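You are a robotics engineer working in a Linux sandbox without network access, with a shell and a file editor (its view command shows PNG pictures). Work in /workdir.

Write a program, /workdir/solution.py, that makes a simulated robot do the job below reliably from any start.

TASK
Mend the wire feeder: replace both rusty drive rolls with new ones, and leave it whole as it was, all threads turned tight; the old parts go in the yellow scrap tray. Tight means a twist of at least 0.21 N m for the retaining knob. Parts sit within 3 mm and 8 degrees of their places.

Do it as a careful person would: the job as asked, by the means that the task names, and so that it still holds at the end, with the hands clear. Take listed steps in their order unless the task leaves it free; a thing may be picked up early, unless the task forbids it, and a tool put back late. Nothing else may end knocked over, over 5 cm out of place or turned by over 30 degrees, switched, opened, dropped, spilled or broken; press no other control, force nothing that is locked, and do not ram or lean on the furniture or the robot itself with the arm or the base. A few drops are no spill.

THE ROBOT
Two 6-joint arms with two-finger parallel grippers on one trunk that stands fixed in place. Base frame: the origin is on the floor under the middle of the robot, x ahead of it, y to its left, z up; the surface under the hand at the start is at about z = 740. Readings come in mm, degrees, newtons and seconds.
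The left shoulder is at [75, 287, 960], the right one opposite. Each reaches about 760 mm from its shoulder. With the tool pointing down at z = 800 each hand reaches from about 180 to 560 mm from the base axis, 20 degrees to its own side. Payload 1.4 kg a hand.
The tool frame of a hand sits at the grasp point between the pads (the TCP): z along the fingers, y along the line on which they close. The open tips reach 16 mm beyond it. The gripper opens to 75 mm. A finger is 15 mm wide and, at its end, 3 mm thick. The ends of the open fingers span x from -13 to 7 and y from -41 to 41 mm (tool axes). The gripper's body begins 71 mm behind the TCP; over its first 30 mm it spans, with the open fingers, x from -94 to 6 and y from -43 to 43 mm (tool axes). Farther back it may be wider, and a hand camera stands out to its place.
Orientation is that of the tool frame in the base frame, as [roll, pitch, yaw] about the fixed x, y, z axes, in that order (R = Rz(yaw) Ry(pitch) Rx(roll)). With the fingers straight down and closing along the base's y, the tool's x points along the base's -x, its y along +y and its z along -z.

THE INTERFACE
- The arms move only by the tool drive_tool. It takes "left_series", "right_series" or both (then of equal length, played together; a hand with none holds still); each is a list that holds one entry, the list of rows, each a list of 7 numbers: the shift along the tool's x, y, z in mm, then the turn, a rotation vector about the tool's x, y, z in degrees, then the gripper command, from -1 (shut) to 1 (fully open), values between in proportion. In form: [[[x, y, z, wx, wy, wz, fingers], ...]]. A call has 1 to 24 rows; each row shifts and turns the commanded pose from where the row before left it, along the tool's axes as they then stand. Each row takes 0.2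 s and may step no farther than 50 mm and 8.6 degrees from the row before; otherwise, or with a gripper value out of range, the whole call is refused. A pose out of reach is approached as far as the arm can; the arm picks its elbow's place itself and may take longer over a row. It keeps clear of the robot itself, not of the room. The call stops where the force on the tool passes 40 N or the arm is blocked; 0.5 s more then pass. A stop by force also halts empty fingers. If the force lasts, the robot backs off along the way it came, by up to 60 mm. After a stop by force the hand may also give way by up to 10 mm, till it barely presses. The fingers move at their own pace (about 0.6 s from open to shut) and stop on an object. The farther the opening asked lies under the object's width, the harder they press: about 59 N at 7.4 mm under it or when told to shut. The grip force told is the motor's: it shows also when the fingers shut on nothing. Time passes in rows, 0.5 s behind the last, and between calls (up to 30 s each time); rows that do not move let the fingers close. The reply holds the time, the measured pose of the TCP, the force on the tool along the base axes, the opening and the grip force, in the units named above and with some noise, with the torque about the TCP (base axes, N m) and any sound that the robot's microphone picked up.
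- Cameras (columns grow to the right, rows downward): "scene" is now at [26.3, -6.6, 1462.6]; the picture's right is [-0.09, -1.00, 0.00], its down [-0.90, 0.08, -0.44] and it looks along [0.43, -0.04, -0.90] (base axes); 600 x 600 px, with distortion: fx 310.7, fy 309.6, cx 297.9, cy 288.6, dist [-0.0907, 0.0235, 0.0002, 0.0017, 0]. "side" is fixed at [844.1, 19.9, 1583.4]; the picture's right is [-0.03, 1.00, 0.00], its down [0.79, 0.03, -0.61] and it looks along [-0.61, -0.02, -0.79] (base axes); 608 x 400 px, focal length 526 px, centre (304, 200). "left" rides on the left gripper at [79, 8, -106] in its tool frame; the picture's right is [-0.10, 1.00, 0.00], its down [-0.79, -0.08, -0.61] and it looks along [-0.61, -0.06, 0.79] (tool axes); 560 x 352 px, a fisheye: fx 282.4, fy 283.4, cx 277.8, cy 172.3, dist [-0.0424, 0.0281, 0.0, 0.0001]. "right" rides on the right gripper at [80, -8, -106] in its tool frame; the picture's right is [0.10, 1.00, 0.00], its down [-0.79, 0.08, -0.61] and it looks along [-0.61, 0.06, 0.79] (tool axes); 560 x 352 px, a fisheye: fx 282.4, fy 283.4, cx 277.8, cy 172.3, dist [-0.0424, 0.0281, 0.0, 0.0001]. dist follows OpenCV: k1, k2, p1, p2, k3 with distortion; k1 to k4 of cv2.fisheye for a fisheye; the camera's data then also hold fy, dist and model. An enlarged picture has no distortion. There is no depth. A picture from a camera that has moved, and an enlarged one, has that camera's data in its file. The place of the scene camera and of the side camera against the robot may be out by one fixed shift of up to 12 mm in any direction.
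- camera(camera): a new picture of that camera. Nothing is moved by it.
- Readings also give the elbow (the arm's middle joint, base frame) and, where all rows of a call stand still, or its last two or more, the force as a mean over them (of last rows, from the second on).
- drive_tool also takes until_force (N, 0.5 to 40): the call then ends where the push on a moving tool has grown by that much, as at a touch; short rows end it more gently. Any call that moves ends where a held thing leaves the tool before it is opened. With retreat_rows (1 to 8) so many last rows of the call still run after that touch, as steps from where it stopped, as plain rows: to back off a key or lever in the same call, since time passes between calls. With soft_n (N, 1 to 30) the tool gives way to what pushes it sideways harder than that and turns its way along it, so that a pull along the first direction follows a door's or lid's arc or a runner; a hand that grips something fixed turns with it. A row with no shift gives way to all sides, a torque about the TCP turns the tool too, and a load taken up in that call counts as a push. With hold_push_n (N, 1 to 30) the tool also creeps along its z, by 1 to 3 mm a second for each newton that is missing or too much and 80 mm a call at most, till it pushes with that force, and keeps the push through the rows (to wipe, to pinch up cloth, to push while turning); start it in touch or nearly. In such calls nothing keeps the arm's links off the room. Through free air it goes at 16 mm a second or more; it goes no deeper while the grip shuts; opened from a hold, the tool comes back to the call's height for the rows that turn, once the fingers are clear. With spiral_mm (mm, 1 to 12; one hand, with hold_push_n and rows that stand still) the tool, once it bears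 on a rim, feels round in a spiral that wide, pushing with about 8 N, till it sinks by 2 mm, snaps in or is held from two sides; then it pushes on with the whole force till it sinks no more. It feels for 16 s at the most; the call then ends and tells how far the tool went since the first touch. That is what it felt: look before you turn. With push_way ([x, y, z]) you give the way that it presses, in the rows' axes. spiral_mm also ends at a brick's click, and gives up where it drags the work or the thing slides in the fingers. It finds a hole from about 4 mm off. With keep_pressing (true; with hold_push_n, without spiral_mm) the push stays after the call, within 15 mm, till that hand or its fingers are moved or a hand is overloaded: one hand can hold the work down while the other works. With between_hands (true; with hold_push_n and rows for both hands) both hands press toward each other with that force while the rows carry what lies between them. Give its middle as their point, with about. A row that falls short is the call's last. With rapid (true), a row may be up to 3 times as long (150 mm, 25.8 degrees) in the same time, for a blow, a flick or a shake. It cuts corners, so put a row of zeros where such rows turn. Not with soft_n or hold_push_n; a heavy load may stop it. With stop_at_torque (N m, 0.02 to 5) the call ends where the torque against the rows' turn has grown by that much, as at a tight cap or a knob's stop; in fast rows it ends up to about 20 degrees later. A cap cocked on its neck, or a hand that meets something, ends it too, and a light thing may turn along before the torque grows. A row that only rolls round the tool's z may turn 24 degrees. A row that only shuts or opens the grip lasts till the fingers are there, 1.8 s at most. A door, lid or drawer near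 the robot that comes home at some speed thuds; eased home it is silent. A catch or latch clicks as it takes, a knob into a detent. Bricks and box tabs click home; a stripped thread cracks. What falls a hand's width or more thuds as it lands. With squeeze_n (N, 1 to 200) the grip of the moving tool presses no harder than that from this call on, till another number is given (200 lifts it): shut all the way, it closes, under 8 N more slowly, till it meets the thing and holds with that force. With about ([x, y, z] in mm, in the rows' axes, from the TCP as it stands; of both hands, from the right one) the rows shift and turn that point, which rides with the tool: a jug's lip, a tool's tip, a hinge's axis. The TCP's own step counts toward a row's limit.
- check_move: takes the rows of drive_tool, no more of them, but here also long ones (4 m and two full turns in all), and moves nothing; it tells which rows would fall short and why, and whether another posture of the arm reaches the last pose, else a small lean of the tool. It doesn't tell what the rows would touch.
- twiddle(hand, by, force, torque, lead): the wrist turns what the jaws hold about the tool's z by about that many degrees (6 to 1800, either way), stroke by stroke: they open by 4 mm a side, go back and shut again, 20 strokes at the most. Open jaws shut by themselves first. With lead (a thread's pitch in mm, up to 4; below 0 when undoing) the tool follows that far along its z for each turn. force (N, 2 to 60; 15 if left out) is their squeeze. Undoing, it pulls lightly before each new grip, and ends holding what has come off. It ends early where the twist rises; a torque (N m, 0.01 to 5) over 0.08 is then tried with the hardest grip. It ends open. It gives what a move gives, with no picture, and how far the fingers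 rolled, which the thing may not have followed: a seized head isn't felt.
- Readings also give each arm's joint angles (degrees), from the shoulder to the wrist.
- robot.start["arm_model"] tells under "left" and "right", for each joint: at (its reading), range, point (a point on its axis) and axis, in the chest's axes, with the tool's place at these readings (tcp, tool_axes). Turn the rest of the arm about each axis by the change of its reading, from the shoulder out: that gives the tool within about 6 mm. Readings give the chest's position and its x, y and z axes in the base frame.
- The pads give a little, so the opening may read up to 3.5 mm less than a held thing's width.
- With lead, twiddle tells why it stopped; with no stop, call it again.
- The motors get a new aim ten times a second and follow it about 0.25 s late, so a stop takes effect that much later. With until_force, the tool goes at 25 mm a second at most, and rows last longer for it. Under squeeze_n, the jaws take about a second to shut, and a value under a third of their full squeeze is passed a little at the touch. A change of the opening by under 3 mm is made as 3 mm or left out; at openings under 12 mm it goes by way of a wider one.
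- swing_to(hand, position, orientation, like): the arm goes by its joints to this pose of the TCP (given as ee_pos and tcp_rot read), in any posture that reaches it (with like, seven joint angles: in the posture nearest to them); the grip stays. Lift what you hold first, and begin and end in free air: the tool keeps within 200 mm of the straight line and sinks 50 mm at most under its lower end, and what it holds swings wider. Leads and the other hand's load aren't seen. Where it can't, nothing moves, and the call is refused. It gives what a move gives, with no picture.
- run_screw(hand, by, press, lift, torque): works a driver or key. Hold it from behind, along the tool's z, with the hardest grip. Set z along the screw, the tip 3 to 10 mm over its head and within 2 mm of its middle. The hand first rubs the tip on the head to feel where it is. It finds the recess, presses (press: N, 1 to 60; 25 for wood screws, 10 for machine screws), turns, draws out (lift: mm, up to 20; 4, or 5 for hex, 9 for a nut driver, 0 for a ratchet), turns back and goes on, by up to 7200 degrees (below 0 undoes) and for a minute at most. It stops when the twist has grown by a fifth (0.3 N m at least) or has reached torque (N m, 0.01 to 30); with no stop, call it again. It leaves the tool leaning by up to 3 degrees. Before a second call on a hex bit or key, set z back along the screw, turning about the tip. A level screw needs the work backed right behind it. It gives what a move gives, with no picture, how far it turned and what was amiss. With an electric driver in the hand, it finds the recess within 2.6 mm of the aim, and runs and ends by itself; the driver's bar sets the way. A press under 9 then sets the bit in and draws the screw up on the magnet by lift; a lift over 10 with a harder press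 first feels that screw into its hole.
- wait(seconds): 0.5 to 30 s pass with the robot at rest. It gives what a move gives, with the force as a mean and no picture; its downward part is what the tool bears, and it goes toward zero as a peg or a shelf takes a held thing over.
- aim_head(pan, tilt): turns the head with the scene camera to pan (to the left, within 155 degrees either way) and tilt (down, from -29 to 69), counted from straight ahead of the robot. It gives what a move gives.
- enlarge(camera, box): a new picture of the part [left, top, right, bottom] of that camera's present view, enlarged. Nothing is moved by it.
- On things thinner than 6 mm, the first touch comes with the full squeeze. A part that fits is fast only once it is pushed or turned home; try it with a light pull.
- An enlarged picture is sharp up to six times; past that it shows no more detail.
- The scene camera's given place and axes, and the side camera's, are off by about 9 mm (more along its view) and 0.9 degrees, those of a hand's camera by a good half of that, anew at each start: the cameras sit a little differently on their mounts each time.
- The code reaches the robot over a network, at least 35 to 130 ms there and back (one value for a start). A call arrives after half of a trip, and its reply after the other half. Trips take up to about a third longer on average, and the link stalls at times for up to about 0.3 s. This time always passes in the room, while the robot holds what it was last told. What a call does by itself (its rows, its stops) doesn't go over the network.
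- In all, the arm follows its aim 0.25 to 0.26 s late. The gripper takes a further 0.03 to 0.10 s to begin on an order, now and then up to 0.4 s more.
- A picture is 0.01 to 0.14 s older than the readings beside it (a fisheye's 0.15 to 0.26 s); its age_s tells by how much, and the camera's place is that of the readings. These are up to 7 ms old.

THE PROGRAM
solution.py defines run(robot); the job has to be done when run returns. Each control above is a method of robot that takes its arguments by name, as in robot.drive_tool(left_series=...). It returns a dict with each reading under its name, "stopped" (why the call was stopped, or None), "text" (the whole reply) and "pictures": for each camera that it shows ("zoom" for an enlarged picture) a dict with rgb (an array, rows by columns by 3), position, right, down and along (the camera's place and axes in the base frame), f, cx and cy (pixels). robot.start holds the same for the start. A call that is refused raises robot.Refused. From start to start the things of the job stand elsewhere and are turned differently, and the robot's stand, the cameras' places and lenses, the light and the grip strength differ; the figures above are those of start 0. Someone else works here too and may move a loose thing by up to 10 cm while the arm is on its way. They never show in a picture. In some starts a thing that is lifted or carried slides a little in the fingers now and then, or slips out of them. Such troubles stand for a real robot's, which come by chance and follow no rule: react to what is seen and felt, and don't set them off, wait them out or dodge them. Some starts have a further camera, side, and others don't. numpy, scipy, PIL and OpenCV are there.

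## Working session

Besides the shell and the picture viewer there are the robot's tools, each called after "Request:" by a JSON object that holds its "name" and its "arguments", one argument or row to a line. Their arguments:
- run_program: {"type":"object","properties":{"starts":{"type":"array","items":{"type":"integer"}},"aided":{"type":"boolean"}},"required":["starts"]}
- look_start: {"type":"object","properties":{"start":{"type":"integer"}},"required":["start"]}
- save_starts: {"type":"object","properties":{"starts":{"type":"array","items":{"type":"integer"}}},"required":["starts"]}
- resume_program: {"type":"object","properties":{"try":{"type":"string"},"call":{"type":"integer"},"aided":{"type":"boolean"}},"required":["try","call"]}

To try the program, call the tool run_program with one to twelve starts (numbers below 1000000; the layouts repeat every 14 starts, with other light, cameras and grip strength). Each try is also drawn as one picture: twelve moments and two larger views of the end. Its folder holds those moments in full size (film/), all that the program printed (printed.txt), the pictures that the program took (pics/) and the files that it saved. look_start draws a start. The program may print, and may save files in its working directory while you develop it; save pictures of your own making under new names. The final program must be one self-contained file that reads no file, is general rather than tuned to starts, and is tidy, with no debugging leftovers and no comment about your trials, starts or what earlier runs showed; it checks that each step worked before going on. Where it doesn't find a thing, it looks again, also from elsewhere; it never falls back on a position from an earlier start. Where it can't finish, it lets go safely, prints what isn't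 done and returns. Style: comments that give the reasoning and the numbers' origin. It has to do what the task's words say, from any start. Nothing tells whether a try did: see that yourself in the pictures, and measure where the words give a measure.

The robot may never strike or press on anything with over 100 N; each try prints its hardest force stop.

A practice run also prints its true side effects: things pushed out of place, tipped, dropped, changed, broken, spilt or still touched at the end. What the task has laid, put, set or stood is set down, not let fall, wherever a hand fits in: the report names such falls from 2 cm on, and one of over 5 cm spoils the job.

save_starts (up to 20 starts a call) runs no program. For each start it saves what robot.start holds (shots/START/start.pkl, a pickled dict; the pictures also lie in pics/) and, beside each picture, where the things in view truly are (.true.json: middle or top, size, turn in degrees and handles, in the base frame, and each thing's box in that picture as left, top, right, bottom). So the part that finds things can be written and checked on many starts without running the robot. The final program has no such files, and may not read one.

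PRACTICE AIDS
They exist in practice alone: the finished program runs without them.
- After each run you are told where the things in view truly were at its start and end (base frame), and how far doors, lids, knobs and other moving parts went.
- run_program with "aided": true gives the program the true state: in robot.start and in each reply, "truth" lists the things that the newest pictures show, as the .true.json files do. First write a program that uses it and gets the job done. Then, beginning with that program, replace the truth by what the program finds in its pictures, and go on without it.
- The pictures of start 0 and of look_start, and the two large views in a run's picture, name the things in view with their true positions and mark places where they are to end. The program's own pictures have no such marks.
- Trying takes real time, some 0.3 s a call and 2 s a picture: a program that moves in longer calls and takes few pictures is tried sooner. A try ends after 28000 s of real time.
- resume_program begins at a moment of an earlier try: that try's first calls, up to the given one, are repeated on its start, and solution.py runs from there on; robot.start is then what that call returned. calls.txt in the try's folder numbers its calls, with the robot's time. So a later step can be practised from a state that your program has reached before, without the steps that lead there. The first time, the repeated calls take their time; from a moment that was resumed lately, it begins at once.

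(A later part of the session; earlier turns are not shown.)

```bash
cd /workdir && ls && wc -l src/* && cat dev/mk.sh && tail -60 runs/043_start140/log.txt
```

```text
dev
pics
runs
shots
solution.py
src
start0
  141 src/10_geometry.py
  190 src/20_shapes.py
  232 src/30_vision.py
   92 src/35_table.py
  276 src/40_arm.py
  147 src/45_hand.py
  389 src/50_bench.py
  457 src/60_job.py
 1924 total
#!/bin/bash
# usage: mk.sh [dev runner]; without an argument builds the final file
cd /workdir
python3 - "$@" <<'PY'
import glob,sys
s='\n\n\n'.join(open(f).read().strip('\n') for f in sorted(glob.glob('src/*.py')))+'\n'
if sys.argv[1:]: s+=open('dev/hooks.py').read()+''.join(open(f).read() for f in sys.argv[1:])
compile(s,'solution.py','exec'); open('solution.py','w').write(s); print(len(s.splitlines()),'lines')
PY
[1519 3635s] l fix True [ 0.2  0.4  0.1 -0.   0.1  0.1] f93
[1520 3635s]  identify left spot [  -8. -294.   10.] True rusty roll [  -6.4 -286.8   10. ] h8.5 l0.0
[1522 3641s] l travel [-200.1  532.4  217.9] yaw51 t0 miss[ 1. -0.  2.  0. -0. -0.] w74.9 (2 calls)
[1523 3646s] r travel [ -91.7 -334.5  216.8] yaw61 t0 miss[-1. -3.  3.  0.  0. -0.] w74.9
[1524 3646s]  identify right spot [ -14. -294.   10.] True rusty roll [  -6.4 -286.8   10. ] h8.5 l0.0
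[1525 3646s]  identify right spot [ -62. -128.   10.] False  s25 s24 s33 s26 s31
[1526 3656s] r travel [ -90.9 -266.9  218. ] yaw-20 t0 miss[-2. -0.  2.  0.  0.  0.] w74.9
[1527 3656s]  identify right spot [ -16. -290.   10.] True rusty roll [  -6.4 -286.8   10. ] h8.5 l0.0
[1528 3660s] r travel [  1.   -0.3 193.5] yaw43 t10 miss[-1.  0.  7.  0.  0.  0.] w74.9
[1529 3660s] r fix True [ 0.9  0.9 -0.3  0.  -0.4 -0.3] f96
[1531 3660s]  identify right spot [-158.  126.   10.] False knob [-155.   118.2   11.7] h-21.2 l0.0 s19 s25 s25 s26 s22
[1532 3670s] r travel [  76.6 -289.7   84. ] yaw63 t10 miss[-1.  2.  1.  0. -0.  0.] w74.9
[1533 3670s]  identify right spot [  76. -288.   10.] False  s11 s15 s22 s31 s28
TRUTH drive roll [396.0, 35.0, 823.0] y91.0 t15; drive roll [395.0, -34.0, 817.0] y-150.0 t0; retaining knob [240.0, 118.0, 752.0] y-156.0 t0; retaining knob [395.0, -34.0, 835.0] y-112.0 t0; rusty drive roll [195.0, 88.0, 760.0] y94.0 t89; rusty drive roll [389.0, -287.0, 750.0] y-141.0 t0; yellow scrap tray [374.0, -262.0, 755.0] y-51.0 t0; wire feeder leaflet [640.0, 100.0, 873.0] y-90.0 t0
===== [1533] emptying the hands
TRUTH drive roll [396.0, 35.0, 823.0] y91.0 t15; drive roll [395.0, -34.0, 817.0] y-150.0 t0; retaining knob [240.0, 118.0, 752.0] y-156.0 t0; retaining knob [395.0, -34.0, 835.0] y-112.0 t0; rusty drive roll [195.0, 88.0, 760.0] y94.0 t89; rusty drive roll [389.0, -287.0, 750.0] y-141.0 t0; yellow scrap tray [374.0, -262.0, 755.0] y-51.0 t0; wire feeder leaflet [640.0, 100.0, 873.0] y-90.0 t0
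===== [1533] checking the work
[1535 3683s] r travel [-190.5 -546.7  218.3] yaw-50 t0 miss[ 0. -1.  2.  0. -0.  0.] w74.9 (2 calls)
[1536 3683s]  find_tray [ -18. -264.    0.] h-51.0 l0.0 against [ -18. -264.    0.] h-51.0 l0.0
[1537 3683s]  identify scene spot [  -8. -290.   10.] True rusty roll [  -6.5 -286.7   10. ] h8.7 l0.0 s65 s36 s25
[1538 3683s]  identify scene spot [-154.  118.   10.] True knob [-154.9  118.2   11.7] h-21.2 l0.0 s23 s79 s55
[1539 3683s]  identify scene spot [  76. -288.   10.] False  s20
[1540 3683s]  identify scene spot [  -6. -287.   10.] True rusty roll [  -6.5 -286.7   10. ] h8.7 l0.0
[1541 3683s]  identify scene spot [-155.  118.   12.] False knob [-154.9  118.2   11.7] h-21.2 l0.0 s23
[1541 3683s]  identify scene spot [-10.  30.  70.] True new roll [-0.2 34.4 82.7] h-28.2 l0.0
[1541 3683s]  identify scene spot [ 4. 42. 70.] True new roll [-0.2 34.4 82.7] h-28.2 l0.0
[1541 3683s]  identify scene spot [22. 36. 70.] True new roll [-0.2 34.4 82.7] h-28.2 l0.0
[1541 3683s]  identify scene spot [ -6. -30.  70.] True new roll [  0. -34.  77.] h0.0 l0.0; knob [  0. -34.  95.] h66.7 l0.0
[1541 3683s]  identify scene spot [ 8. 24. 70.] True new roll [-0.2 34.4 82.7] h-28.2 l0.0
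[1541 3683s]  identify scene spot [ -2. -48.  70.] True new roll [  0. -34.  77.] h0.0 l0.0; knob [  0. -34.  95.] h66.7 l0.0
[1541 3683s]  identify scene spot [-14.  48.  70.] True new roll [-0.2 34.4 82.7] h-28.2 l0.0
[1541 3683s]  identify scene spot [  6. -16.  70.] True new roll [  0. -34.  77.] h0.0 l0.0; knob [  0. -34.  95.] h66.7 l0.0
[1541 3683s]  identify scene spot [18. 54. 70.] True new roll [-0.2 34.4 82.7] h-28.2 l0.0
[1541 3683s]  identify scene spot [-6. 12. 70.] True new roll [-0.2 34.4 82.7] h-28.2 l0.0
[1541 3683s]  identify scene spot [-20. -42.  70.] True new roll [  0. -34.  77.] h0.0 l0.0; knob [  0. -34.  95.] h66.7 l0.0
[1541 3683s]  identify scene spot [26. 18. 70.] True new roll [-0.2 34.4 82.7] h-28.2 l0.0
[1541 3683s]  identify scene spot [ 16. -46.  70.] True new roll [  0. -34.  77.] h0.0 l0.0; knob [  0. -34.  95.] h66.7 l0.0
[1541 3683s]  identify scene spot [-28.  32.  70.] True new roll [-0.2 34.4 82.7] h-28.2 l0.0
[1541 3683s]  survey tray [ -18. -264.    0.] h-51.0 l0.0 rusty roll [  -6.5 -286.7   10. ] h8.7 l0.0; knob [-154.9  118.2   11.7] h-21.2 l0.0; new roll [  0. -34.  77.] h0.0 l0.0; rusty roll None; knob [  0. -34.  95.] h66.7 l0.0; new roll [-0.2 34.4 82.7] h-28.2 l0.0 (6 calls)
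[1542 3692s] r travel [  76.1 -287.2   82.4] yaw3 t10 miss[-0. -1.  3.  0. -0.  0.] w74.9
[1543 3692s]  identify right spot [  76. -288.   10.] False  s13 s18 s20 s28 s24
[1544 3703s] r travel [-193.2 -548.6  218.7] yaw-50 t1 miss[ 3.  1.  1.  1. -0.  0.] w74.9
[1546 3710s] l travel [-157.5  117.8   86.3] yaw-73 t10 miss[ 2.  0.  0. -0. -0.  0.] w74.9 (2 calls)
[1547 3710s]  identify left spot [-155.  118.   12.] False knob [-154.9  118.2   11.7] h-21.2 l0.0 s12 s16 s15 s15 s23
[1548 3720s] l travel [-98.5 323.8 217.9] yaw-59 t0 miss[ 1. -1.  2.  0. -0. -0.] w74.9
[1550 3724s] l travel [-96.3 252.  220.8] yaw21 t0 miss[-1.  1. -1.  0.  0. -0.] w74.9
[1552 3728s] l travel [  0.5  -0.2 199.2] yaw-41 t10 miss[-0.  0.  1. -0.  0.  0.] w74.9
[1553 3728s] l fix True [ 0.2 -0.3 -0.1  0.  -0.   0. ] f94
[1554 3728s]  identify left spot [  -8. -292.   10.] True rusty roll [  -6.5 -286.7   10. ] h8.7 l0.0
[1556 3735s] l travel [-200.2  532.6  218.3] yaw50 t0 miss[ 1. -1.  2.  0. -0.  0.] w74.9 (2 calls)
[1557 3740s] r travel [ -93.1 -335.9  217.1] yaw60 t0 miss[ 1. -1.  3.  0.  0.  0.] w74.9
[1558 3740s]  identify right spot [ -12. -294.   10.] True rusty roll [  -6.5 -286.7   10. ] h8.7 l0.0
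[1559 3744s] r travel [ -92.3 -266.   216.9] yaw-20 t0 miss[-1. -1.  3.  0. -0.  0.] w74.9
[1560 3744s]  identify right spot [ -12. -290.   10.] True rusty roll [  -6.5 -286.7   10. ] h8.7 l0.0
[1561 3748s] r travel [ -0.2   1.7 194.3] yaw43 t10 miss[ 0. -2.  6.  0. -0.  0.] w74.9
[1562 3748s] r fix True [-0.  -0.1  0.2 -0.  -0.  -0. ] f95
[1564 3748s]  identify right spot [-158.  126.   10.] False knob [-154.9  118.2   11.7] h-21.2 l0.0 s22 s24 s23 s26 s22
[1565 3758s] r travel [  76.5 -290.2   81.7] yaw63 t9 miss[-1.  2.  3.  0. -0.  0.] w74.9
[1566 3758s]  identify right spot [  76. -288.   10.] False  s12 s12 s18 s28 s22
TRUTH drive roll [396.0, 35.0, 823.0] y91.0 t15; drive roll [395.0, -34.0, 817.0] y-150.0 t0; retaining knob [240.0, 118.0, 752.0] y-156.0 t0; retaining knob [395.0, -34.0, 835.0] y-112.0 t0; rusty drive roll [195.0, 88.0, 760.0] y94.0 t89; rusty drive roll [389.0, -287.0, 750.0] y-141.0 t0; yellow scrap tray [374.0, -262.0, 755.0] y-51.0 t0; wire feeder leaflet [640.0, 100.0, 873.0] y-90.0 t0
```

```bash
cd /workdir && cat src/60_job.py
```

```text
# ---------------------------------------------------------------- the job

SIDES = {1: 'left', -1: 'right'}
THREAD = 6 * PITCH      # how far above its seat a knob meets the thread
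# Joint friction blurs the torque reading by about 0.1 N m, so twice the 0.21 N m asked
# for is aimed at. That is still far from harming a steel M8 thread.
TWIST = 0.42
TWIST_RISE = 0.021      # measured: N m for each degree that the hand is sent on once the knob is seated
TRIES = 6               # for each step


class Job:
    """The steps of the repair, and their order."""

    def __init__(self, robot):
        self.robot = robot
        self.hands = [Hand(robot, side) for side in SIDES.values()]
        self.bench = Bench(robot)
        self.tries = Counter()

    def prepare(self):
        """Finds the feeder, and has each hand learn where it truly is against it."""
        self.withdraw(*self.hands)
        self.bench.find_feeder()
        for hand in self.hands:
            hand.base = self.bench.base
        self.bench.survey()
        for hand in self.hands[::-1]:
            for station in ((300, 330, 880, 20), (250, 450, 880, 40), (300, 250, 900, -20)):
                self.go(hand, hand.station(*station))
                if hand.calibrate():
                    break
            else:
                raise Setback(f'the {hand.side} camera does not show its fingers')
            self.take_bearings(hand)
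        # The hands tell better than the scene camera where the robot's platform is.
        self.bench.base = shift(*np.mean([hand.errors[6:] for hand in self.hands], axis=0)) @ self.bench.base
        if not self.bench.complete():
            self.take_stock()

    def take_bearings(self, hand):
        """Has a hand look at the feeder from several places, till a look agrees with those before."""
        views = [spin(hand.bearing(np.eye(4)) + turn) @ shift(-back, 0, z) @ aim(0, 15)
                 for turn, back, z in ((0, 60, 190), (-25, 110, 170), (25, 80, 170), (0, 140, 180),
                                       (-20, 170, 170), (20, 160, 170), (0, 200, 190))]
        looks = 0
        for T in views:
            if hand.reaches(T, 45) and self.bench.obstacles(None, 20).free(T, finger_points(60)):
                self.go(hand, T, 60)
                before = hand.now
                if hand.fix(self.bench.feeder(), 45):
                    looks += 1
                    if looks > 1 and norm(gap(before, hand.now)[:3]) < 6:
                        return
        if not looks:
            raise Setback(f'the {hand.side} camera does not show the feeder')

    # ---- getting about

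    def travel(self, hand, T, opening=None):
        """Takes a hand to T with as wide a berth round everything as there is room for."""
        rooms = [self.bench.obstacles(None, margin) for margin in (20, 8, 0) if self.bench.base is not None]
        hand.travel(T, opening, rooms, hand.held and apply(hand.load, hand.held.part.hull))

    def withdraw(self, *hands):
        """Sends hands out to their own sides, clear of each other and of the scene camera's view."""
        for hand in hands:
            T = hand.station(200, 540, 960, 50)
            if norm(gap(hand.now, T)[:3]) > 60:
                self.travel(hand, T)

    def go(self, hand, T, opening=None):
        """Only one hand at a time is over the table."""
        self.withdraw(*(other for other in self.hands if other is not hand))
        self.travel(hand, T, opening)

    def fix(self, hand):
        """Has a hand that is over the feeder find its true pose."""
        if over_feeder(hand.now) and not hand.fix(self.bench.feeder()):
            raise Setback(f'the {hand.side} camera does not show the feeder')

    # ---- picking up and setting down

    def approach(self, thing, planner):
        """Hovers over a thing till it is seen where the plan has it."""
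        for _ in range(4):
            plan = planner()
            hand = plan.hand
            self.go(hand, shift(z=HOVER) @ plan.start @ plan.grasp, plan.opening)
            self.fix(hand)
            seen = hand.find(thing.part, plan.start, 8 if shaft_at(plan.start) else 20)
            if seen is None:
                if not (thing.skin == RUST and shaft_at(thing.pose)):
                    thing.pose = None
                raise Setback(f'the {thing.name} is not where it was')
            if LEVEL < lean(plan.start) < 180 - LEVEL:
                seen = seen @ spin(-heading(inv(plan.start) @ seen))    # how it is rolled doesn't matter
            thing.pose, step = self.bench.resting(thing.part, seen), gap(plan.start, seen)
            if norm(step[:2]) < 8 and norm(step[3:]) < 8:
                plan.start = seen
                return plan
        raise Setback(f'the {thing.name} is seen in a new place each time')

    def reach_round(self, hand, T):
        """Brings the fingers down to T, lined up before they get to the thing."""
        hand.move(shift(z=20) @ T)
        hand.settle(shift(z=20) @ T, 1.5, 3)
        hand.move(T, 10)
        hand.settle(T, 1.2)

    def lift(self, plan):
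        """Takes hold of a loose thing and draws it up slowly, so that it slides off a shaft without jamming."""
        hand, thing, tool = plan.hand, plan.thing, plan.start @ plan.grasp
        self.reach_round(hand, tool)
        hand.clasp(thing, plan.start)
        thing.pose, thing.carried, hand.grasp = None, True, plan.grasp
        hand.move(shift(z=HOVER) @ tool, 6)
        hand.check()

    def pick(self, thing, goals):
        """Gets a thing into a hand that can take it to one of the goals. A roll that can't be grasped
        is first drawn out; where no hand reaches both ends, the thing changes hands on the table."""
        can = partial(feasible, self.bench, self.hands)
        if thing.part is ROLL and not (thing.carried or over_feeder(thing.pose) or can(thing, [thing.pose])):
            self.tow(thing)
        if not can(thing, goals):
            halfway = (T for T in self.bench.table_places(thing)[:12]
                       if can(thing, [T]) and can(Thing(thing.skin, T), goals))
            place = next(halfway, None)
            if place is None:
                raise Setback(f'no hand can bring the {thing.name} to its place')
            plan = self.pick(thing, [place])
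            self.set_down(plan.hand, plan.goal)
        planner = partial(Plan, self.bench, self.hands, thing, goals)
        if thing.carried:
            return planner()
        plan = self.approach(thing, planner)
        self.lift(plan)
        return plan

    def tow(self, roll):
        """Draws a roll along the table; the look that comes before each grasp tells if it followed."""
        plan = self.approach(roll, partial(Tow, self.bench, self.hands, roll))
        hand = plan.hand
        self.reach_round(hand, plan.start @ plan.grasp)
        hand.move(plan.end, 4)
        hand.move(shift(z=HOVER) @ hand.now, 10)
        roll.pose = plan.goal

    def bring(self, hand, T):
        """Carries the held thing to T, and sees how it now sits in the hand."""
        self.go(hand, hand.tool_for(T))
        hand.check()
        self.fix(hand)
        if not hand.measure():
            raise Setback(f'the {hand.held.name} is not seen in the hand')

    def let_go(self, hand, T):
        hand.held.pose = T
        hand.release()

    def lower(self, hand, T):
        """Lowers the held thing to T and on till it is felt to stand, and lets go."""
        hand.move(hand.tool_for(shift(z=8) @ T), 15)
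        free = hand.force[2]
        for depth in (5, 11, 17, 23):
            hand.move(hand.tool_for(shift(z=-depth) @ T), 4)
            hand.check()
            if hand.force[2] > free + 5 or hand.carried[2, 3] > T[2, 3] - depth + 5:
                break
        self.let_go(hand, shift(*hand.carried[:2, 3], T[2, 3]) @ spin(heading(hand.carried)))

    def set_down(self, hand, T):
        self.bring(hand, shift(z=HOVER) @ T)
        self.lower(hand, T)

    def put_aside(self, hand, tool):
        """Lays the held thing on the table, with the tool at this pose, and sees how it comes to rest."""
        self.go(hand, shift(z=HOVER) @ tool)
        hand.check()
        self.lower(hand, tool @ hand.load)
        self.take_stock()

    def rescue(self, thing):
        """Sets a fallen thing upright on the table, or brings it a move nearer to that."""
        plan = self.approach(thing, partial(Rescue, self.bench, self.hands, thing))
        self.lift(plan)
        self.put_aside(plan.hand, plan.end)

    def line_up(self, hand, T):
        """Holds the part at T, just over a shaft, to within the play that it has there."""
        self.bring(hand, shift(z=20) @ T)
        hand.move(hand.tool_for(T), 10)
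        self.fix(hand)
        hand.settle(hand.tool_for(T), 0.6, 1.5)
        hand.check()

    # ---- the rolls

    def scrap(self, roll):
        """Lays a rusty roll in the tray, once the hand has seen that the tray is still there."""
        plan = self.pick(roll, self.bench.tray_places(roll))
        self.bring(plan.hand, shift(z=TRAY_RIM + 20) @ plan.goal)
        tray = self.bench.find_tray(plan.hand.look(), TRAY_RIM)
        if tray is None or norm(gap(tray, self.bench.tray)[:2]) > 20:
            raise Setback('the tray is not where it was')
        self.lower(plan.hand, plan.goal)

    def fit_roll(self, roll, side):
        """Slides a new roll down the hexagon till it stands on its seat."""
        plan = self.pick(roll, self.bench.vacant([seat(side, ROLL_SEAT)], roll))
        hand, T = plan.hand, plan.goal
        # Straight down first; a roll that sits on the hexagon is rocked and turned a little.
        wiggles = [np.eye(4)] + [spin(60 * k) @ shift(1.5) @ spin(7 * (-1) ** k - 60 * k) for k in range(6)]
        for _ in range(3):
            self.line_up(hand, shift(z=HEX_TOP + ROLL.half + 3 - ROLL_SEAT) @ T)
            for wiggle in wiggles:
                for _ in range(3):
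                    before = hand.carried[2, 3]
                    hand.move(hand.tool_for(shift(z=max(before - 10 - ROLL_SEAT, -6)) @ T @ wiggle), 4)
                    hand.check()
                    if hand.carried[2, 3] > before - 2:
                        break
                if hand.carried[2, 3] < ROLL_SEAT + 3:
                    self.let_go(hand, T)
                    self.inspect(hand, roll)
                    return
            hand.move(shift(z=25) @ hand.now, 6)
        raise Setback('the roll does not go on')

    def inspect(self, hand, thing):
        """Sees that a thing sits within the 3 mm and 8 degrees asked for, if need be from further up."""
        for again in (False, True):
            if again:
                hand.move(shift(z=25) @ hand.now @ spin(15 * np.sign(hand.q[5])), 10)
            self.fix(hand)
            seen = hand.find(thing.part, thing.pose, 8)
            if seen is not None and norm(gap(seen, thing.pose)[:3]) < 2.8 and lean(seen) < 6:
                return
        thing.pose, thing.twist = None, 0.0
        raise Setback(f'the {thing.name} is not seen on its seat')

    # ---- the knobs

    def take_off(self, knob):
        """Unscrews a knob and stands it on the feeder's plate."""
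        side = shaft_at(knob.pose)
        places = self.bench.plate_places(knob, side) + self.bench.table_places(knob)[:6]
        plan = self.approach(knob, partial(Plan, self.bench, self.hands, knob, places))
        hand, grasp, sweep = plan.hand, plan.grasp, plan.sweep
        K = seat(side, plan.start[2, 3]) @ spin(heading(plan.start))
        hand.swivel(shift(z=HOVER) @ K, grasp, 0, -sweep)
        self.reach_round(hand, K @ spin(-sweep) @ grasp)
        hand.clasp(knob, K @ spin(-sweep))
        # A knob that only lies on the end of its thread jams there if it is turned, so it is pulled first.
        off, hand.load, lead = hand.lifts(), inv(grasp), np.zeros(3)
        turned = 0
        while not off:
            if turned > 9 * 360:
                raise Setback('the knob does not come off')
            if turned:
                K = shift(z=PITCH * sweep / 180) @ K
                hand.swivel(shift(*lead) @ K, grasp, sweep, -sweep, (2, 0), KNOB.width + OPEN)
                lead += 0.6 * gap(hand.carried, K)[:3]      # the soft arm rests a little off its aim
            # Each stroke aims ever higher; only a knob that has left the thread follows.
            before = hand.carried[2, 3]
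            hand.swivel(K, grasp, -sweep, sweep, (2, 12), KNOB.width - 8)
            hand.check()
            turned += 2 * sweep
            off = hand.carried[2, 3] > before + 3 and hand.lifts()
        knob.pose, knob.carried, knob.twist, hand.grasp = None, True, 0.0, grasp
        self.set_down(hand, plan.goal)

    def fit_knob(self, knob, side):
        """Starts a knob on its stud, feels by a pull that the thread has it, and screws it down."""
        plan = self.pick(knob, [seat(side, KNOB_SEAT)])
        hand, sweep = plan.hand, plan.sweep
        K = shift(z=THREAD) @ plan.goal
        for _ in range(TRIES):
            self.line_up(hand, shift(z=5) @ K @ spin(sweep))
            knob.pose, knob.carried = K, False      # from here on the thread may have it
            # Aiming 6 mm too low presses with about 5 N, but also sends the soft arm aside.
            lead = np.zeros(2)
            for _ in range(4):
                hand.move(hand.tool_for(shift(*lead, -6) @ K @ spin(sweep)), 4)
                miss = gap(hand.carried, K)[:2]
                if norm(miss) < 1.2:
                    break
                lead += 0.7 * miss
            hand.swivel(shift(*lead) @ K, inv(hand.load), sweep, -sweep, (-6, -7), turn=12)
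            if not hand.lifts():
                break
            knob.pose, knob.carried = None, True
        else:
            raise Setback('the knob does not take the thread')
        K = shift(z=-PITCH * sweep / 180) @ K
        hand.relax()
        hand.swivel(K, plan.grasp, -sweep, sweep, opening=KNOB.width + OPEN)
        self.screw_down(plan, K, 5 * 360 - 4 * sweep)

    def screw_down(self, plan, K, free):
        """Turns a knob till it is tight: in whole strokes for the free degrees, then in
        steps so small that the twist can't rise much past its aim in one of them."""
        hand, knob, grasp, sweep = plan.hand, plan.thing, plan.grasp, plan.sweep
        hand.held, hand.load, lead = knob, inv(grasp), np.zeros(3)
        readings, twist = [], 0.0
        for _ in range(int(8 * 180 / sweep)):
            lead += 0.6 * gap(hand.carried, K)[:3]
            angle = sweep
            while angle > -sweep and not knob.twist:
                step = min(angle + sweep, max(free, np.clip((TWIST - twist) / TWIST_RISE, 2, 15)))
                hand.swivel(K, grasp, angle, angle - step, (-1, -1), KNOB.width - 8)
                hand.check()
                angle, free = angle - step, free - step
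                readings.append(hand.torque[2])
                # The wrist's own friction is what was read while the knob ran free.
                twist = readings[-1] - np.clip(np.median(readings), 0, 0.15)
                if twist > TWIST - 0.05:
                    knob.twist = twist
                if twist > 0.1:
                    free = 0
            if knob.twist:
                break
            K = shift(z=max(-PITCH * sweep / 180, KNOB_SEAT - K[2, 3])) @ K
            hand.swivel(shift(*lead) @ K, grasp, -sweep, sweep, opening=KNOB.width + OPEN)
        else:
            raise Setback('the knob does not get tight')
        knob.pose = seat(shaft_at(K), KNOB_SEAT) @ spin(heading(hand.carried))
        hand.release()
        self.inspect(hand, knob)

    # ---- the whole

    def spare(self, skin, side):
        """The loose thing to take for a side: one that is in a hand, else the one furthest that way."""
        return max(self.bench.loose(skin), default=None,
                   key=lambda thing: np.inf if thing.carried else side * thing.pose[1, 3])

    def steps(self):
        """What is still to do, in the leaflet's order: words, and the step where it can be taken."""
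        bench = self.bench
        knobs, rolls = ({side: bench.fitted(part, side) for side in SIDES} for part in (KNOB, ROLL))
        new = {side: bool(roll) and roll.skin == STEEL and not bench.fallen(roll) for side, roll in rolls.items()}
        done = {side: new[side] and bool(knob) and knob.twist > 0 for side, knob in knobs.items()}
        for thing in bench.missing():
            yield f'finding a {thing.name}', None
        for thing in filter(bench.fallen, bench.standing()):
            yield f'picking up a fallen {thing.name}', partial(self.rescue, thing)
        for side, name in SIDES.items():
            if knobs[side] and not done[side]:
                yield f'taking the {name} knob off', partial(self.take_off, knobs[side])
        for roll in bench.loose(RUST):
            if not bench.in_tray(roll.pose):
                yield 'scrapping a loose rusty roll', partial(self.scrap, roll)
        for side, name in SIDES.items():
            if rolls[side] and rolls[side].skin == RUST:
                yield f'scrapping the {name} rusty roll', not knobs[side] and partial(self.scrap, rolls[side])
        for side, name in SIDES.items():
            if not new[side]:
                roll = not rolls[side] and not knobs[side] and self.spare(STEEL, side)
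                yield f'fitting the {name} new roll', roll and partial(self.fit_roll, roll, side)
        for side, name in SIDES.items():
            if not done[side]:
                knob = new[side] and not knobs[side] and self.spare(DARK, side)
                yield f'fitting the {name} knob', knob and partial(self.fit_knob, knob, side)

    def take_stock(self):
        """Frees the hands and finds the parts; those that the scene camera
        doesn't show are looked for with the hands' cameras."""
        for hand in self.hands:
            if hand.held and not (hand.held.carried and hand.holds()):
                hand.release()
        self.withdraw(*self.hands)
        self.hunt(self.bench.survey())

    def hunt(self, spots):
        """Has the hands look for what is missing: at these spots, then where the robot's shoulders
        and the feeder hide the table from its head, then at the spots from another side."""
        def visit(turns):
            for spot in spots:
                any(self.peek(hand, shift(*spot[:3, 3] + 75 * UP) @ aim(hand.bearing(spot) + turn, 10), spot)
                    for turn in turns for hand in self.hands[::1 if spot[1, 3] > 0 else -1])

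        visit((0, 30, -30))
        for hand in self.hands:
            for T in (hand.station(300, 330, 960, -60), hand.station(300, 260, 960, 20),
                      spin(hand.bearing(np.eye(4))) @ shift(0, 0, 200) @ aim(0, 10)):
                self.peek(hand, T)
        visit((60, -60))

    def peek(self, hand, T, spot=None):
        """Has a free hand look from T, at a spot or at all that is near. Returns whether it did."""
        bench = self.bench
        if bench.complete() or hand.held or not hand.reaches(T, 35):
            return False
        if not bench.obstacles(None, 10).free(T, finger_points(75)):
            return False
        self.go(hand, T, 75)
        if over_feeder(T):
            hand.fix(bench.feeder())
        if spot is None:
            view = hand.look()
            if bench.tray is None:
                bench.tray = bench.find_tray(view)
        for place in bench.table_spots(view) if spot is None else [spot]:
            if norm(gap(T, place)[:2]) < 350:
                bench.identify(hand, place)
        return True

    def unload(self):
        """Lays what the hands still carry on the table."""
        for hand in self.hands:
            if hand.held:
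                tool = next(self.bench.rests(hand, hand.held, hand.load, 10), None)
                if tool is None:
                    raise Setback(f'there is no place to lay the {hand.held.name}')
                self.put_aside(hand, tool)

    def attempt(self, words, step):
        """Takes a step, and returns whether it worked."""
        try:
            step()
            return True
        except (Setback, self.robot.Refused) as setback:
            print(f'Setback in {words}: {setback}.')
            return False

    def mend(self):
        """Takes the first step that can be taken, till none is left; after a setback it takes stock."""
        while True:
            words, step = next(((w, s) for w, s in self.steps() if s and self.tries[w] < TRIES), (None, None))
            if step is None:
                return
            self.tries[words] += 1
            # A thing stays in the hand only if this step is about it, and it is held from above.
            if any(hand.held and (hand.held is not step.args[0] or lean(hand.grasp) < 145) for hand in self.hands):
                step = self.unload
            if not self.attempt(words, step):
                self.attempt('taking stock', self.take_stock)


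def run(robot):
    """Does the job, leaves the hands empty and clear, and says how it stands."""
    job = Job(robot)
    if any(job.attempt('finding the feeder', job.prepare) for _ in range(3)):
        for _ in range(2):      # the last look may turn up more to do
            job.mend()
            job.attempt('emptying the hands', job.unload)
            job.attempt('checking the work', job.take_stock)
            if not any(job.steps()):
                break
    left = [words for words, _ in job.steps()]
    if left:
        print('Not done: ' + '; '.join(left) + '.')
    else:
        twists = ' and '.join(f'{job.bench.fitted(KNOB, side).twist:.2f}' for side in SIDES)
        print(f'Both rolls are replaced, and the knobs are tightened with {twists} N m.')
```

```bash
cd /workdir && cat src/50_bench.py
```

```text
# ---------------------------------------------------------------- what stands where

def seat(side, z):
    """A place on the left (1) or right (-1) shaft. At this heading a roll fits the hexagon."""
    return shift(0, side * SHAFT_Y, z)


def off_shaft(T):
    return norm([T[0, 3], abs(T[1, 3]) - SHAFT_Y])


def shaft_at(T):
    """The shaft that a pose is on, or 0."""
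    return int(np.sign(T[1, 3])) if T is not None and off_shaft(T) < 5 and lean(T) < LEVEL else 0


def over_feeder(T):
    return (T[:2, 3] > BODY_OUTLINE.min(0)).all() and (T[:2, 3] < BODY_OUTLINE.max(0)).all()


def credible(view, part, T):
    """How far a match of a tipped part counts, from 0 to 1. It has to lie on something,
    be in sight, and show a face: seen edge on, its rims fit any straight edge."""
    lowest = apply(T, part.hull)[:, 2].min()
    borne = lowest > BODY_TOP - 6 if over_feeder(T) else abs(lowest) < 14
    T = inv(view.place) @ T
    facing = abs(T[:3, 2] @ T[:3, 3]) > 0.2 * norm(T[:3, 3])
    return borne * facing * view.clear(view.pixels(apply(T, part.hull))).mean()


class Thing:
    """A knob (DARK), a rusty roll (RUST) or a new one (STEEL). It has no pose
    while it is carried, or while its place isn't known."""

    def __init__(self, skin, T=None):
        self.skin, self.pose = skin, T
        self.part = KNOB if skin == DARK else ROLL
        self.name = {DARK: 'knob', RUST: 'rusty roll', STEEL: 'new roll'}[skin]
        self.carried = False
        self.twist = 0.0        # with which a knob has been tightened

    def prism(self):
        """The room that it takes up; a rusty roll's outline also helps to find the feeder."""
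        x, y, z = self.pose[:3, 3]
        if self.skin == RUST and lean(self.pose) < LEVEL:
            return circle(x, y, 19.9), z - 5.5, z + 5.5, RUST
        corners = apply(self.pose, self.part.hull)
        return cv2.convexHull(np.float32(corners[:, :2]))[:, 0], corners[:, 2].min(), corners[:, 2].max() + 1, PLAIN


class Bench:
    """What is known of the table: the feeder's frame, the parts, the tray and the leaflet."""

    def __init__(self, robot):
        self.robot, self.head = robot, Eye(robot, 'scene')
        self.base = self.tray = self.at_first = None
        self.wall = np.zeros((len(XS), len(YS)), bool)
        self.things = [Thing(skin, T) for side in (1, -1) for skin, T in (
            (RUST, seat(side, ROLL_SEAT)), (DARK, seat(side, KNOB_SEAT)), (STEEL, None))]

    def standing(self, but=None):
        return [thing for thing in self.things if thing.pose is not None and thing is not but]

    def missing(self):
        return [thing for thing in self.things if thing.pose is None and not thing.carried]

    def complete(self):
        return self.tray is not None and not self.missing()

    def fitted(self, part, side):
        return next((thing for thing in self.things if thing.part is part and shaft_at(thing.pose) == side), None)

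    def loose(self, skin):
        """The things of a kind that are in a hand, or stand ready to be taken."""
        return [thing for thing in self.things if thing.skin == skin and (
            thing.carried or thing.pose is not None and not shaft_at(thing.pose) and not self.fallen(thing))]

    def fallen(self, thing):
        """Whether a thing is tipped, hangs on a shaft or is in the way of one. Scrap may lie as it likes."""
        T = thing.pose
        if shaft_at(T):
            return thing.part is ROLL and T[2, 3] > ROLL_SEAT + 5
        if thing.skin == RUST and self.in_tray(T):
            return False
        return lean(T) > LEVEL or off_shaft(T) < thing.part.radius + ROLL.radius + 5

    def feeder(self):
        """The feeder's shape with the parts that are now on it."""
        return Fixture(feeder_prisms() + [thing.prism() for thing in self.standing() if over_feeder(thing.pose)], 2.5)

    def find_feeder(self):
        """Finds the feeder by its red rim, then by its edges, and so the places of the
        scene camera and the robot in its frame."""
        frame = shift(-400, 0, -TABLE_Z)    # centres the map on the arms' range
        for pan, tilt in ((0, 62), (0, 50), (25, 58), (-25, 58)):
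            self.robot.aim_head(pan=pan, tilt=tilt)
            picture = self.robot.camera(camera='scene')['pictures']['scene']
            self.head.place = frame @ camera_pose(picture)
            top = Map(View(picture, self.head.place), BODY_TOP)
            for rim in top.spots(top.red, (163, 244), (-9, 0), (-35, -22), 0.3)[:3]:
                # The rim looks the same turned round; its middle is 20.5 mm behind the shafts.
                guesses = [rim @ spin(way + turn) @ shift(-20.5, 0, -BODY_TOP)
                           for way in (0, 180) for turn in (-3, 0, 3)]
                T, share = search(self.head.look(rim[:3, 3], 165), self.feeder(), guesses,
                                  lattice(steps(18, 3), steps(18, 3), steps(30, 15)), 3, (20, 20, 20, .7, .7, 5))
                if share > 0.6:
                    self.head.place = inv(T) @ self.head.place
                    self.base = inv(shift(*T[:2, 3]) @ spin(heading(T))) @ frame
                    view = self.feeder_view()
                    self.at_first, self.head.cast = Map(view, 70).rgb, view.warmth(PLATE_POINTS)
                    return
        raise Setback('the feeder is not to be seen')

    def feeder_view(self):
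        return self.head.look((20, 0, PLATE_TOP), 150)

    def find_tray(self, view, z=TRAY_RIM / 2):
        """The tray's pose, from its yellow outline. From afar that lies half way up it, from over it at its rim."""
        top = Map(view, z)
        found = top.spots(top.yellow, TRAY_SIZE, (-25, 0), (10, 22), 0.45)
        return shift(z=-z) @ found[0] if found else None

    def find_wall(self, view):
        """All that is big and not in front of the shafts, but for the feeder, counts as the leaflet."""
        return Map(view, 0, feeder_prisms()).bulk & (XS[:, None] > 0)

    def table_spots(self, view):
        """Places beside the feeder where something small is not of the table's colour."""
        top = Map(view, 10, feeder_prisms())
        spots = top.spots(top.odd, 16, (-16, 0), (11, 17), 0.2, unseen=0.2)
        # The table's front edge is 215 mm from the shafts.
        return [T for T in spots if not top.bulk[tuple(cells(T[:3, 3]))] and T[0, 3] > -200 and abs(T[1, 3]) < 600]

    def feeder_spots(self):
        """Places on the feeder that don't look as they did at first."""
        top = Map(self.feeder_view(), 70)
        changed = norm(np.log((top.rgb + 25) / (self.at_first + 25)), axis=2) > 0.15
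        return [T for T in top.spots(changed, 13, (-13, 0), None, 0.25, unseen=0) if over_feeder(T)]

    def resting(self, part, T):
        """A seen pose, put right by what is known of how things lie."""
        if part is ROLL and lean(T) > 90:
            T = T @ tipped(0, 180)
        if lean(T) < LEVEL:
            T = upright(T)
        if over_feeder(T):
            return T
        return shift(z=TRAY_FLOOR * self.in_tray(T) - apply(T, part.hull)[:, 2].min()) @ T

    def identify(self, eye, spot, levels=(True, False)):
        """Looks closely at a spot for the missing parts, standing level or else tipped.
        Returns whether that spot needs no further look."""
        parts = [part for part in (ROLL, KNOB) if any(thing.part is part for thing in self.missing())
                 and not self.known(part, spot)]
        if not parts:
            return True
        view = eye.close_up(spot[:3, 3], ROLL.radius + 14)
        for level in levels:
            best, tilt = (SURE, None, None), 1 if level else 8
            for part in parts:
                for family in part.postures(level):
                    T, share = locate(view, part, spot[:3, 3], 14, family, (10, 10, 10, tilt, tilt, 12))
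                    # A knob's few edges are more easily matched by chance.
                    share = (share - 0.15 * (part is KNOB)) * (1 if level else credible(view, part, T))
                    # Rust is warmer than grey by 0.17, the other parts not at all.
                    rusty = view.warmth(apply(T, raised(circle(0, 0, 0.75 * part.radius), 0))) > eye.cast + 0.1
                    thing = next((thing for thing in self.missing()
                                  if thing.part is part and (thing.skin == RUST) == rusty), None)
                    if thing and share > best[0] and norm(gap(T, spot)[:3]) < 35 and not self.known(part, T):
                        best = share, thing, T
            _, thing, T = best
            if thing:
                thing.pose = self.resting(thing.part, T)
                return True
        return False

    def known(self, part, T):
        """Whether such a part is already known to take up that place."""
        return any(thing.part is part and norm(gap(T, thing.pose)[:2]) < 1.7 * part.radius for thing in self.standing())

    def survey(self):
        """Takes stock with the scene camera, while the arms are out of its way. Loose things
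        may have been moved, so what isn't on the feeder is looked for anew. From so far off
        only level parts are told surely; the spots that it can't make out are returned,
        those last that a shaft or a known part may account for."""
        view, former = self.head.look(), []
        self.tray, self.wall = self.find_tray(view), self.find_wall(view)
        for thing in self.standing():
            if not over_feeder(thing.pose):
                former.append(thing.pose)
                thing.pose = None
        spots = [T for T in self.table_spots(view) if not self.identify(self.head, T, [True])]
        if self.missing():
            spots += [T for T in former + self.feeder_spots() if not self.identify(self.head, T, [True])]
        return sorted(spots, key=lambda T: off_shaft(T) < 25 or self.known(ROLL, T) or self.known(KNOB, T))

    def in_tray(self, T):
        return (T is not None and self.tray is not None
                and (abs((inv(self.tray) @ T)[:2, 3]) < np.array(TRAY_SIZE) / 2 - 10).all())

    def obstacles(self, but, margin, overhead=True):
        """All that is in a hand's way, but for one thing."""
        prisms = feeder_prisms() + [thing.prism() for thing in self.standing(but)]
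        if overhead:    # the robot's own platform, as measured in the side camera's pictures and with check_move
            prisms.append((apply(self.base, raised(rect(-200, 163, -440, 440), 0))[:, :2], 0, 920 - TABLE_Z, PLAIN))
        if self.tray is not None:
            a, b = np.array(TRAY_SIZE) / 2
            for wall in (rect(-a, a, b - 4, b), rect(-a, a, -b, 4 - b), rect(a - 4, a, -b, b), rect(-a, 4 - a, -b, b)):
                prisms.append((apply(self.tray, raised(wall, 0))[:, :2], 0, TRAY_RIM, PLAIN))
        return Obstacles(prisms, self.wall, margin)

    def vacant(self, places, thing):
        """Those places where the thing would touch no other."""
        return [T for T in places if all(norm(gap(T, other.pose)[:2]) > thing.part.radius + other.part.radius + 4
                                         for other in self.standing(thing))]

    def tray_places(self, roll):
        """Free places in the tray, far enough from its walls for the open fingers."""
        if self.tray is None:
            raise Setback('the tray is not to be seen')
        return self.vacant([self.tray @ shift(x, y, TRAY_FLOOR + ROLL.half)
                            for y in (0, 18, -18) for x in (30, -30, 0)], roll)

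    def plate_places(self, knob, side):
        """The plate's two bare front corners, where a knob is out of the way but at hand."""
        return self.vacant([shift(-33, s * 72, PLATE_TOP + KNOB.half) for s in (side, -side)], knob)

    def table_places(self, thing):
        """Bare places on the table, those in front of the feeder first."""
        points = lattice(steps(160, 40), steps(360, 40), [thing.part.half])
        points = points[self.obstacles(thing, 40).near[tuple(cells(points).T)] == 0]
        places = [shift(*p) for p in sorted(points, key=lambda p: norm(p[:2] - (-110, 0)))]
        return [T for T in places if not self.in_tray(T)]

    def rests(self, hand, thing, load, tilt):
        """The tool's poses at this tilt at which a hand can lay a thing, held as load, on the table."""
        room, fingers = self.obstacles(thing, 8), finger_points(thing.part.width + OPEN)
        for place, turn in product(self.table_places(thing), (0, -45, 45, -90, 90)):
            tool = shift(*place[:2, 3]) @ aim(hand.bearing(place) + turn, tilt) @ shift(*-load[:3, 3])
            tool[2, 3] -= apply(tool, np.vstack([fingers, apply(load, thing.part.hull)]))[:, 2].min()
            if room.free(tool, fingers) and hand.works_at(tool):
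                yield tool


# ---------------------------------------------------------------- choosing a grasp

class Plan:
    """A hand and a grasp that take a thing from where it is to one of some goals.

    Tilt 10 comes first: there the last joint stands upright, and turns the tool by
    itself. More tilt reaches further; less keeps the camera off the robot's platform.
    A knob on its stud also needs room to be turned by sweep either way. One that is only
    to be carried may be taken higher up, where the fingers clear what stands round it.
    """

    TILTS = (10, 15, 5, 20, 0, 25, 30, -10, -20)
    # Ever less is asked for: the margin round the fingers, the sweep, and the elbow's bend.
    DEMANDS = ((4, 90, 35), (4, 45, 35), (2, 45, 35), (2, 45, 22), (0, 45, 22))

    def __init__(self, bench, hands, thing, goals):
        self.thing, part = thing, thing.part
        self.opening = part.width + OPEN
        self.fingers = finger_points(self.opening)
        carry = part is KNOB and not any(map(shaft_at, (thing.pose, *goals)))
        if thing.carried:
            choices = [(hand, [hand.grasp]) for hand in hands if hand.held is thing]
        else:
            hands = sorted(hands, key=lambda hand: sum(
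                norm(T[:2, 3] - apply(hand.base, hand.chain.points[0])[:2]) for T in (thing.pose, *goals[:1])))
            turns = np.arange(0, part.period, 15) if part.flats is None else [part.flats]
            choices = [(hand, [shift(z=rise) @ part.grasp(turn, tilt) for turn in turns])
                       for rise in ((0, 5, 10) if carry else (0,)) for tilt in self.TILTS for hand in hands]
        for margin, self.sweep, self.bend in self.DEMANDS if carry else self.DEMANDS[:-1]:
            self.room = bench.obstacles(thing, margin)
            for self.hand, grasps in choices:
                options = []
                for self.grasp in grasps:
                    start, strain = (None, 0) if thing.carried else self.stance([upright(thing.pose)])
                    if strain is not None:
                        goal, more = self.stance(goals)
                        if goal is not None:
                            options.append((strain + more, start, goal, self.grasp))
                if options:
                    _, self.start, self.goal, self.grasp = min(options, key=lambda option: option[0])
                    return
        raise OutOfReach(f'no hand can bring the {thing.name} to its place')

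    def stance(self, places):
        """The first place at which the grasp is free and in reach, turned in the
        part's symmetry so as to twist the wrist least; and that twist."""
        hand, part = self.hand, self.thing.part
        for T in places:
            sweep = steps(self.sweep, 15) if part is KNOB and shaft_at(T) else [0]
            twists = wrap(np.arange(0, 360, part.period) + heading(T @ self.grasp @ spin(90)) - 90 - hand.bearing(T))
            for k in np.argsort(abs(twists)):
                P = T @ spin(k * part.period)
                tools = [P @ spin(angle) @ self.grasp for angle in sweep]
                if (abs(twists[k]) + sweep[-1] < 115 and all(self.room.free(tool, self.fingers) for tool in tools)
                        and all(hand.works_at(tool, self.bend) for tool in tools[::3])):
                    return P, abs(twists[k])
        return None, None


def feasible(bench, hands, thing, goals):
    """Whether there is such a plan."""
    with suppress(OutOfReach):
        return bool(Plan(bench, hands, thing, goals))
    return False


class Tow:
    """A hand and its way that draw a roll out from where the fingers can't get round it, as next to the
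    robot's platform. The shut tips go into the bore, so the tool may lean, and it straightens as it goes."""

    opening = 0.0
    TIP = np.array([-2, 0, 15.5])   # the middle of the shut tips, which fill the bore when 6 mm deep in it
    LAG = 6.0                       # how far off the roll may end: their play in it, and the arm's friction

    def __init__(self, bench, hands, roll):
        self.start, here, fingers = roll.pose, shift(*roll.pose[:3, 3]), finger_points(self.opening)
        room, ground = bench.obstacles(roll, 4), bench.obstacles(roll, ROLL.radius, overhead=False)
        for length, way in product((30, 45, 60, 80, 110), sorted(steps(180, 30), key=abs)):
            self.goal = here @ spin(way) @ shift(length) @ spin(-way)
            around = [self.goal @ shift(*miss) for miss in circle(0, 0, self.LAG, 4)]
            if (any(ground.near[tuple(cells(T[:3, 3]))] for T in line(here, self.goal))
                    or not all(feasible(bench, hands, Thing(roll.skin, T), [T]) for T in around)):
                continue
            for angle, toward, self.hand, turn in product((20, 30), {0, way}, hands, sorted(steps(90, 15), key=abs)):
                tool, self.end = (T @ tipped(toward, slant) @ aim(self.hand.bearing(here) + turn - toward, 0)
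                                  @ shift(*-self.TIP) for T, slant in ((here, angle), (self.goal, 10)))
                if all(room.free(T, fingers) and self.hand.works_at(T) for T in [tool] + line(tool, self.end)):
                    self.grasp = inv(self.start) @ tool
                    return
        raise OutOfReach(f'no hand can get at the {roll.name}')


class Rescue:
    """A hand and a grasp for a thing that has fallen, and the tool's pose at which to put it down.

    The fingers close along the level line across the thing's axis, so that tilting the
    tool turns it toward upright; the rest of the way it tips by itself. Where there is
    no room for that, it is first taken, as it lies, to a place where there is.
    """

    # Beyond these tilts, the gripper's body or its camera comes down on the table.
    LOWEST, HIGHEST = -35, 40

    def __init__(self, bench, hands, thing):
        self.bench, self.hands, self.thing, self.start = bench, hands, thing, thing.pose
        self.opening = thing.part.width + OPEN
        self.rooms = [bench.obstacles(thing, margin) for margin in (4, 2, 0)]
        self.ends = {}
        detours = ((hand, grasp, end) for hand, grasp, _ in islice(self.moves(self.start, 0), 4)
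                   for end in islice(bench.rests(hand, thing, inv(grasp), tilt_of(self.start @ grasp)), 0, 90, 3)
                   if any(self.rightings(end @ inv(grasp))))
        for self.hand, self.grasp, self.end in chain(self.rightings(self.start), detours):
            return
        raise OutOfReach(f'no hand can get at the {thing.name}')

    def rightings(self, T):
        """The moves that right the thing, with 15 degrees to spare if that can be. A knob
        on its head is turned on to its side, which takes 60 degrees."""
        least = min(lean(T) - self.thing.part.rights, 60)
        for turn in sorted({max(least + spare, 0) for spare in (15, 7, 0)}, reverse=True):
            yield from self.moves(T, turn)

    def moves(self, T, turn):
        """Each hand, grasp and end with which the thing can be taken from T and
        turned by so much, those with the least tilts first."""
        part, way = self.thing.part, np.degrees(np.arctan2(*T[1::-1, 2]))
        if LEVEL < lean(T) < 180 - LEVEL:
            ways = [(way, 1), (way + 180, -1)]
        else:
            ways = [(heading(T) + 22.5 + yaw, sign) for yaw in range(0, 360, 45) for sign in (1, -1)]
        tilts = [(yaw, tilt, round(tilt + sign * turn)) for yaw, sign in ways
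                 for tilt in range(self.LOWEST, self.HIGHEST + 1, 5)]
        tilts = sorted((row for row in tilts if self.LOWEST <= row[2] <= self.HIGHEST), key=lambda r: abs(r[1] + r[2]))
        fingers = finger_points(self.opening)
        rises = (0, 1.5, 3, 8, 13) if part is KNOB and lean(T) < LEVEL else (0, 1.5, 3)
        for room, (yaw, tilt, end), hand in product(self.rooms, tilts, self.hands):
            tools = [shift(*T[:3, 3] + rise * UP) @ aim(yaw, tilt) @ shift(*-part.pad) for rise in rises]
            tool = next((tool for tool in tools if room.free(tool, fingers)), None)
            if tool is not None and abs(wrap(yaw - hand.bearing(tool))) < 105 and hand.works_at(tool, 30):
                # Whether there is a place to put it down hardly depends on the grasp, and takes long to tell.
                if self.ends.get((hand, end), True):
                    rest = next(self.bench.rests(hand, self.thing, inv(tool) @ T, end), None)
                    self.ends[hand, end] = rest is not None
                    if rest is not None:
                        yield hand, inv(T) @ tool, rest
```

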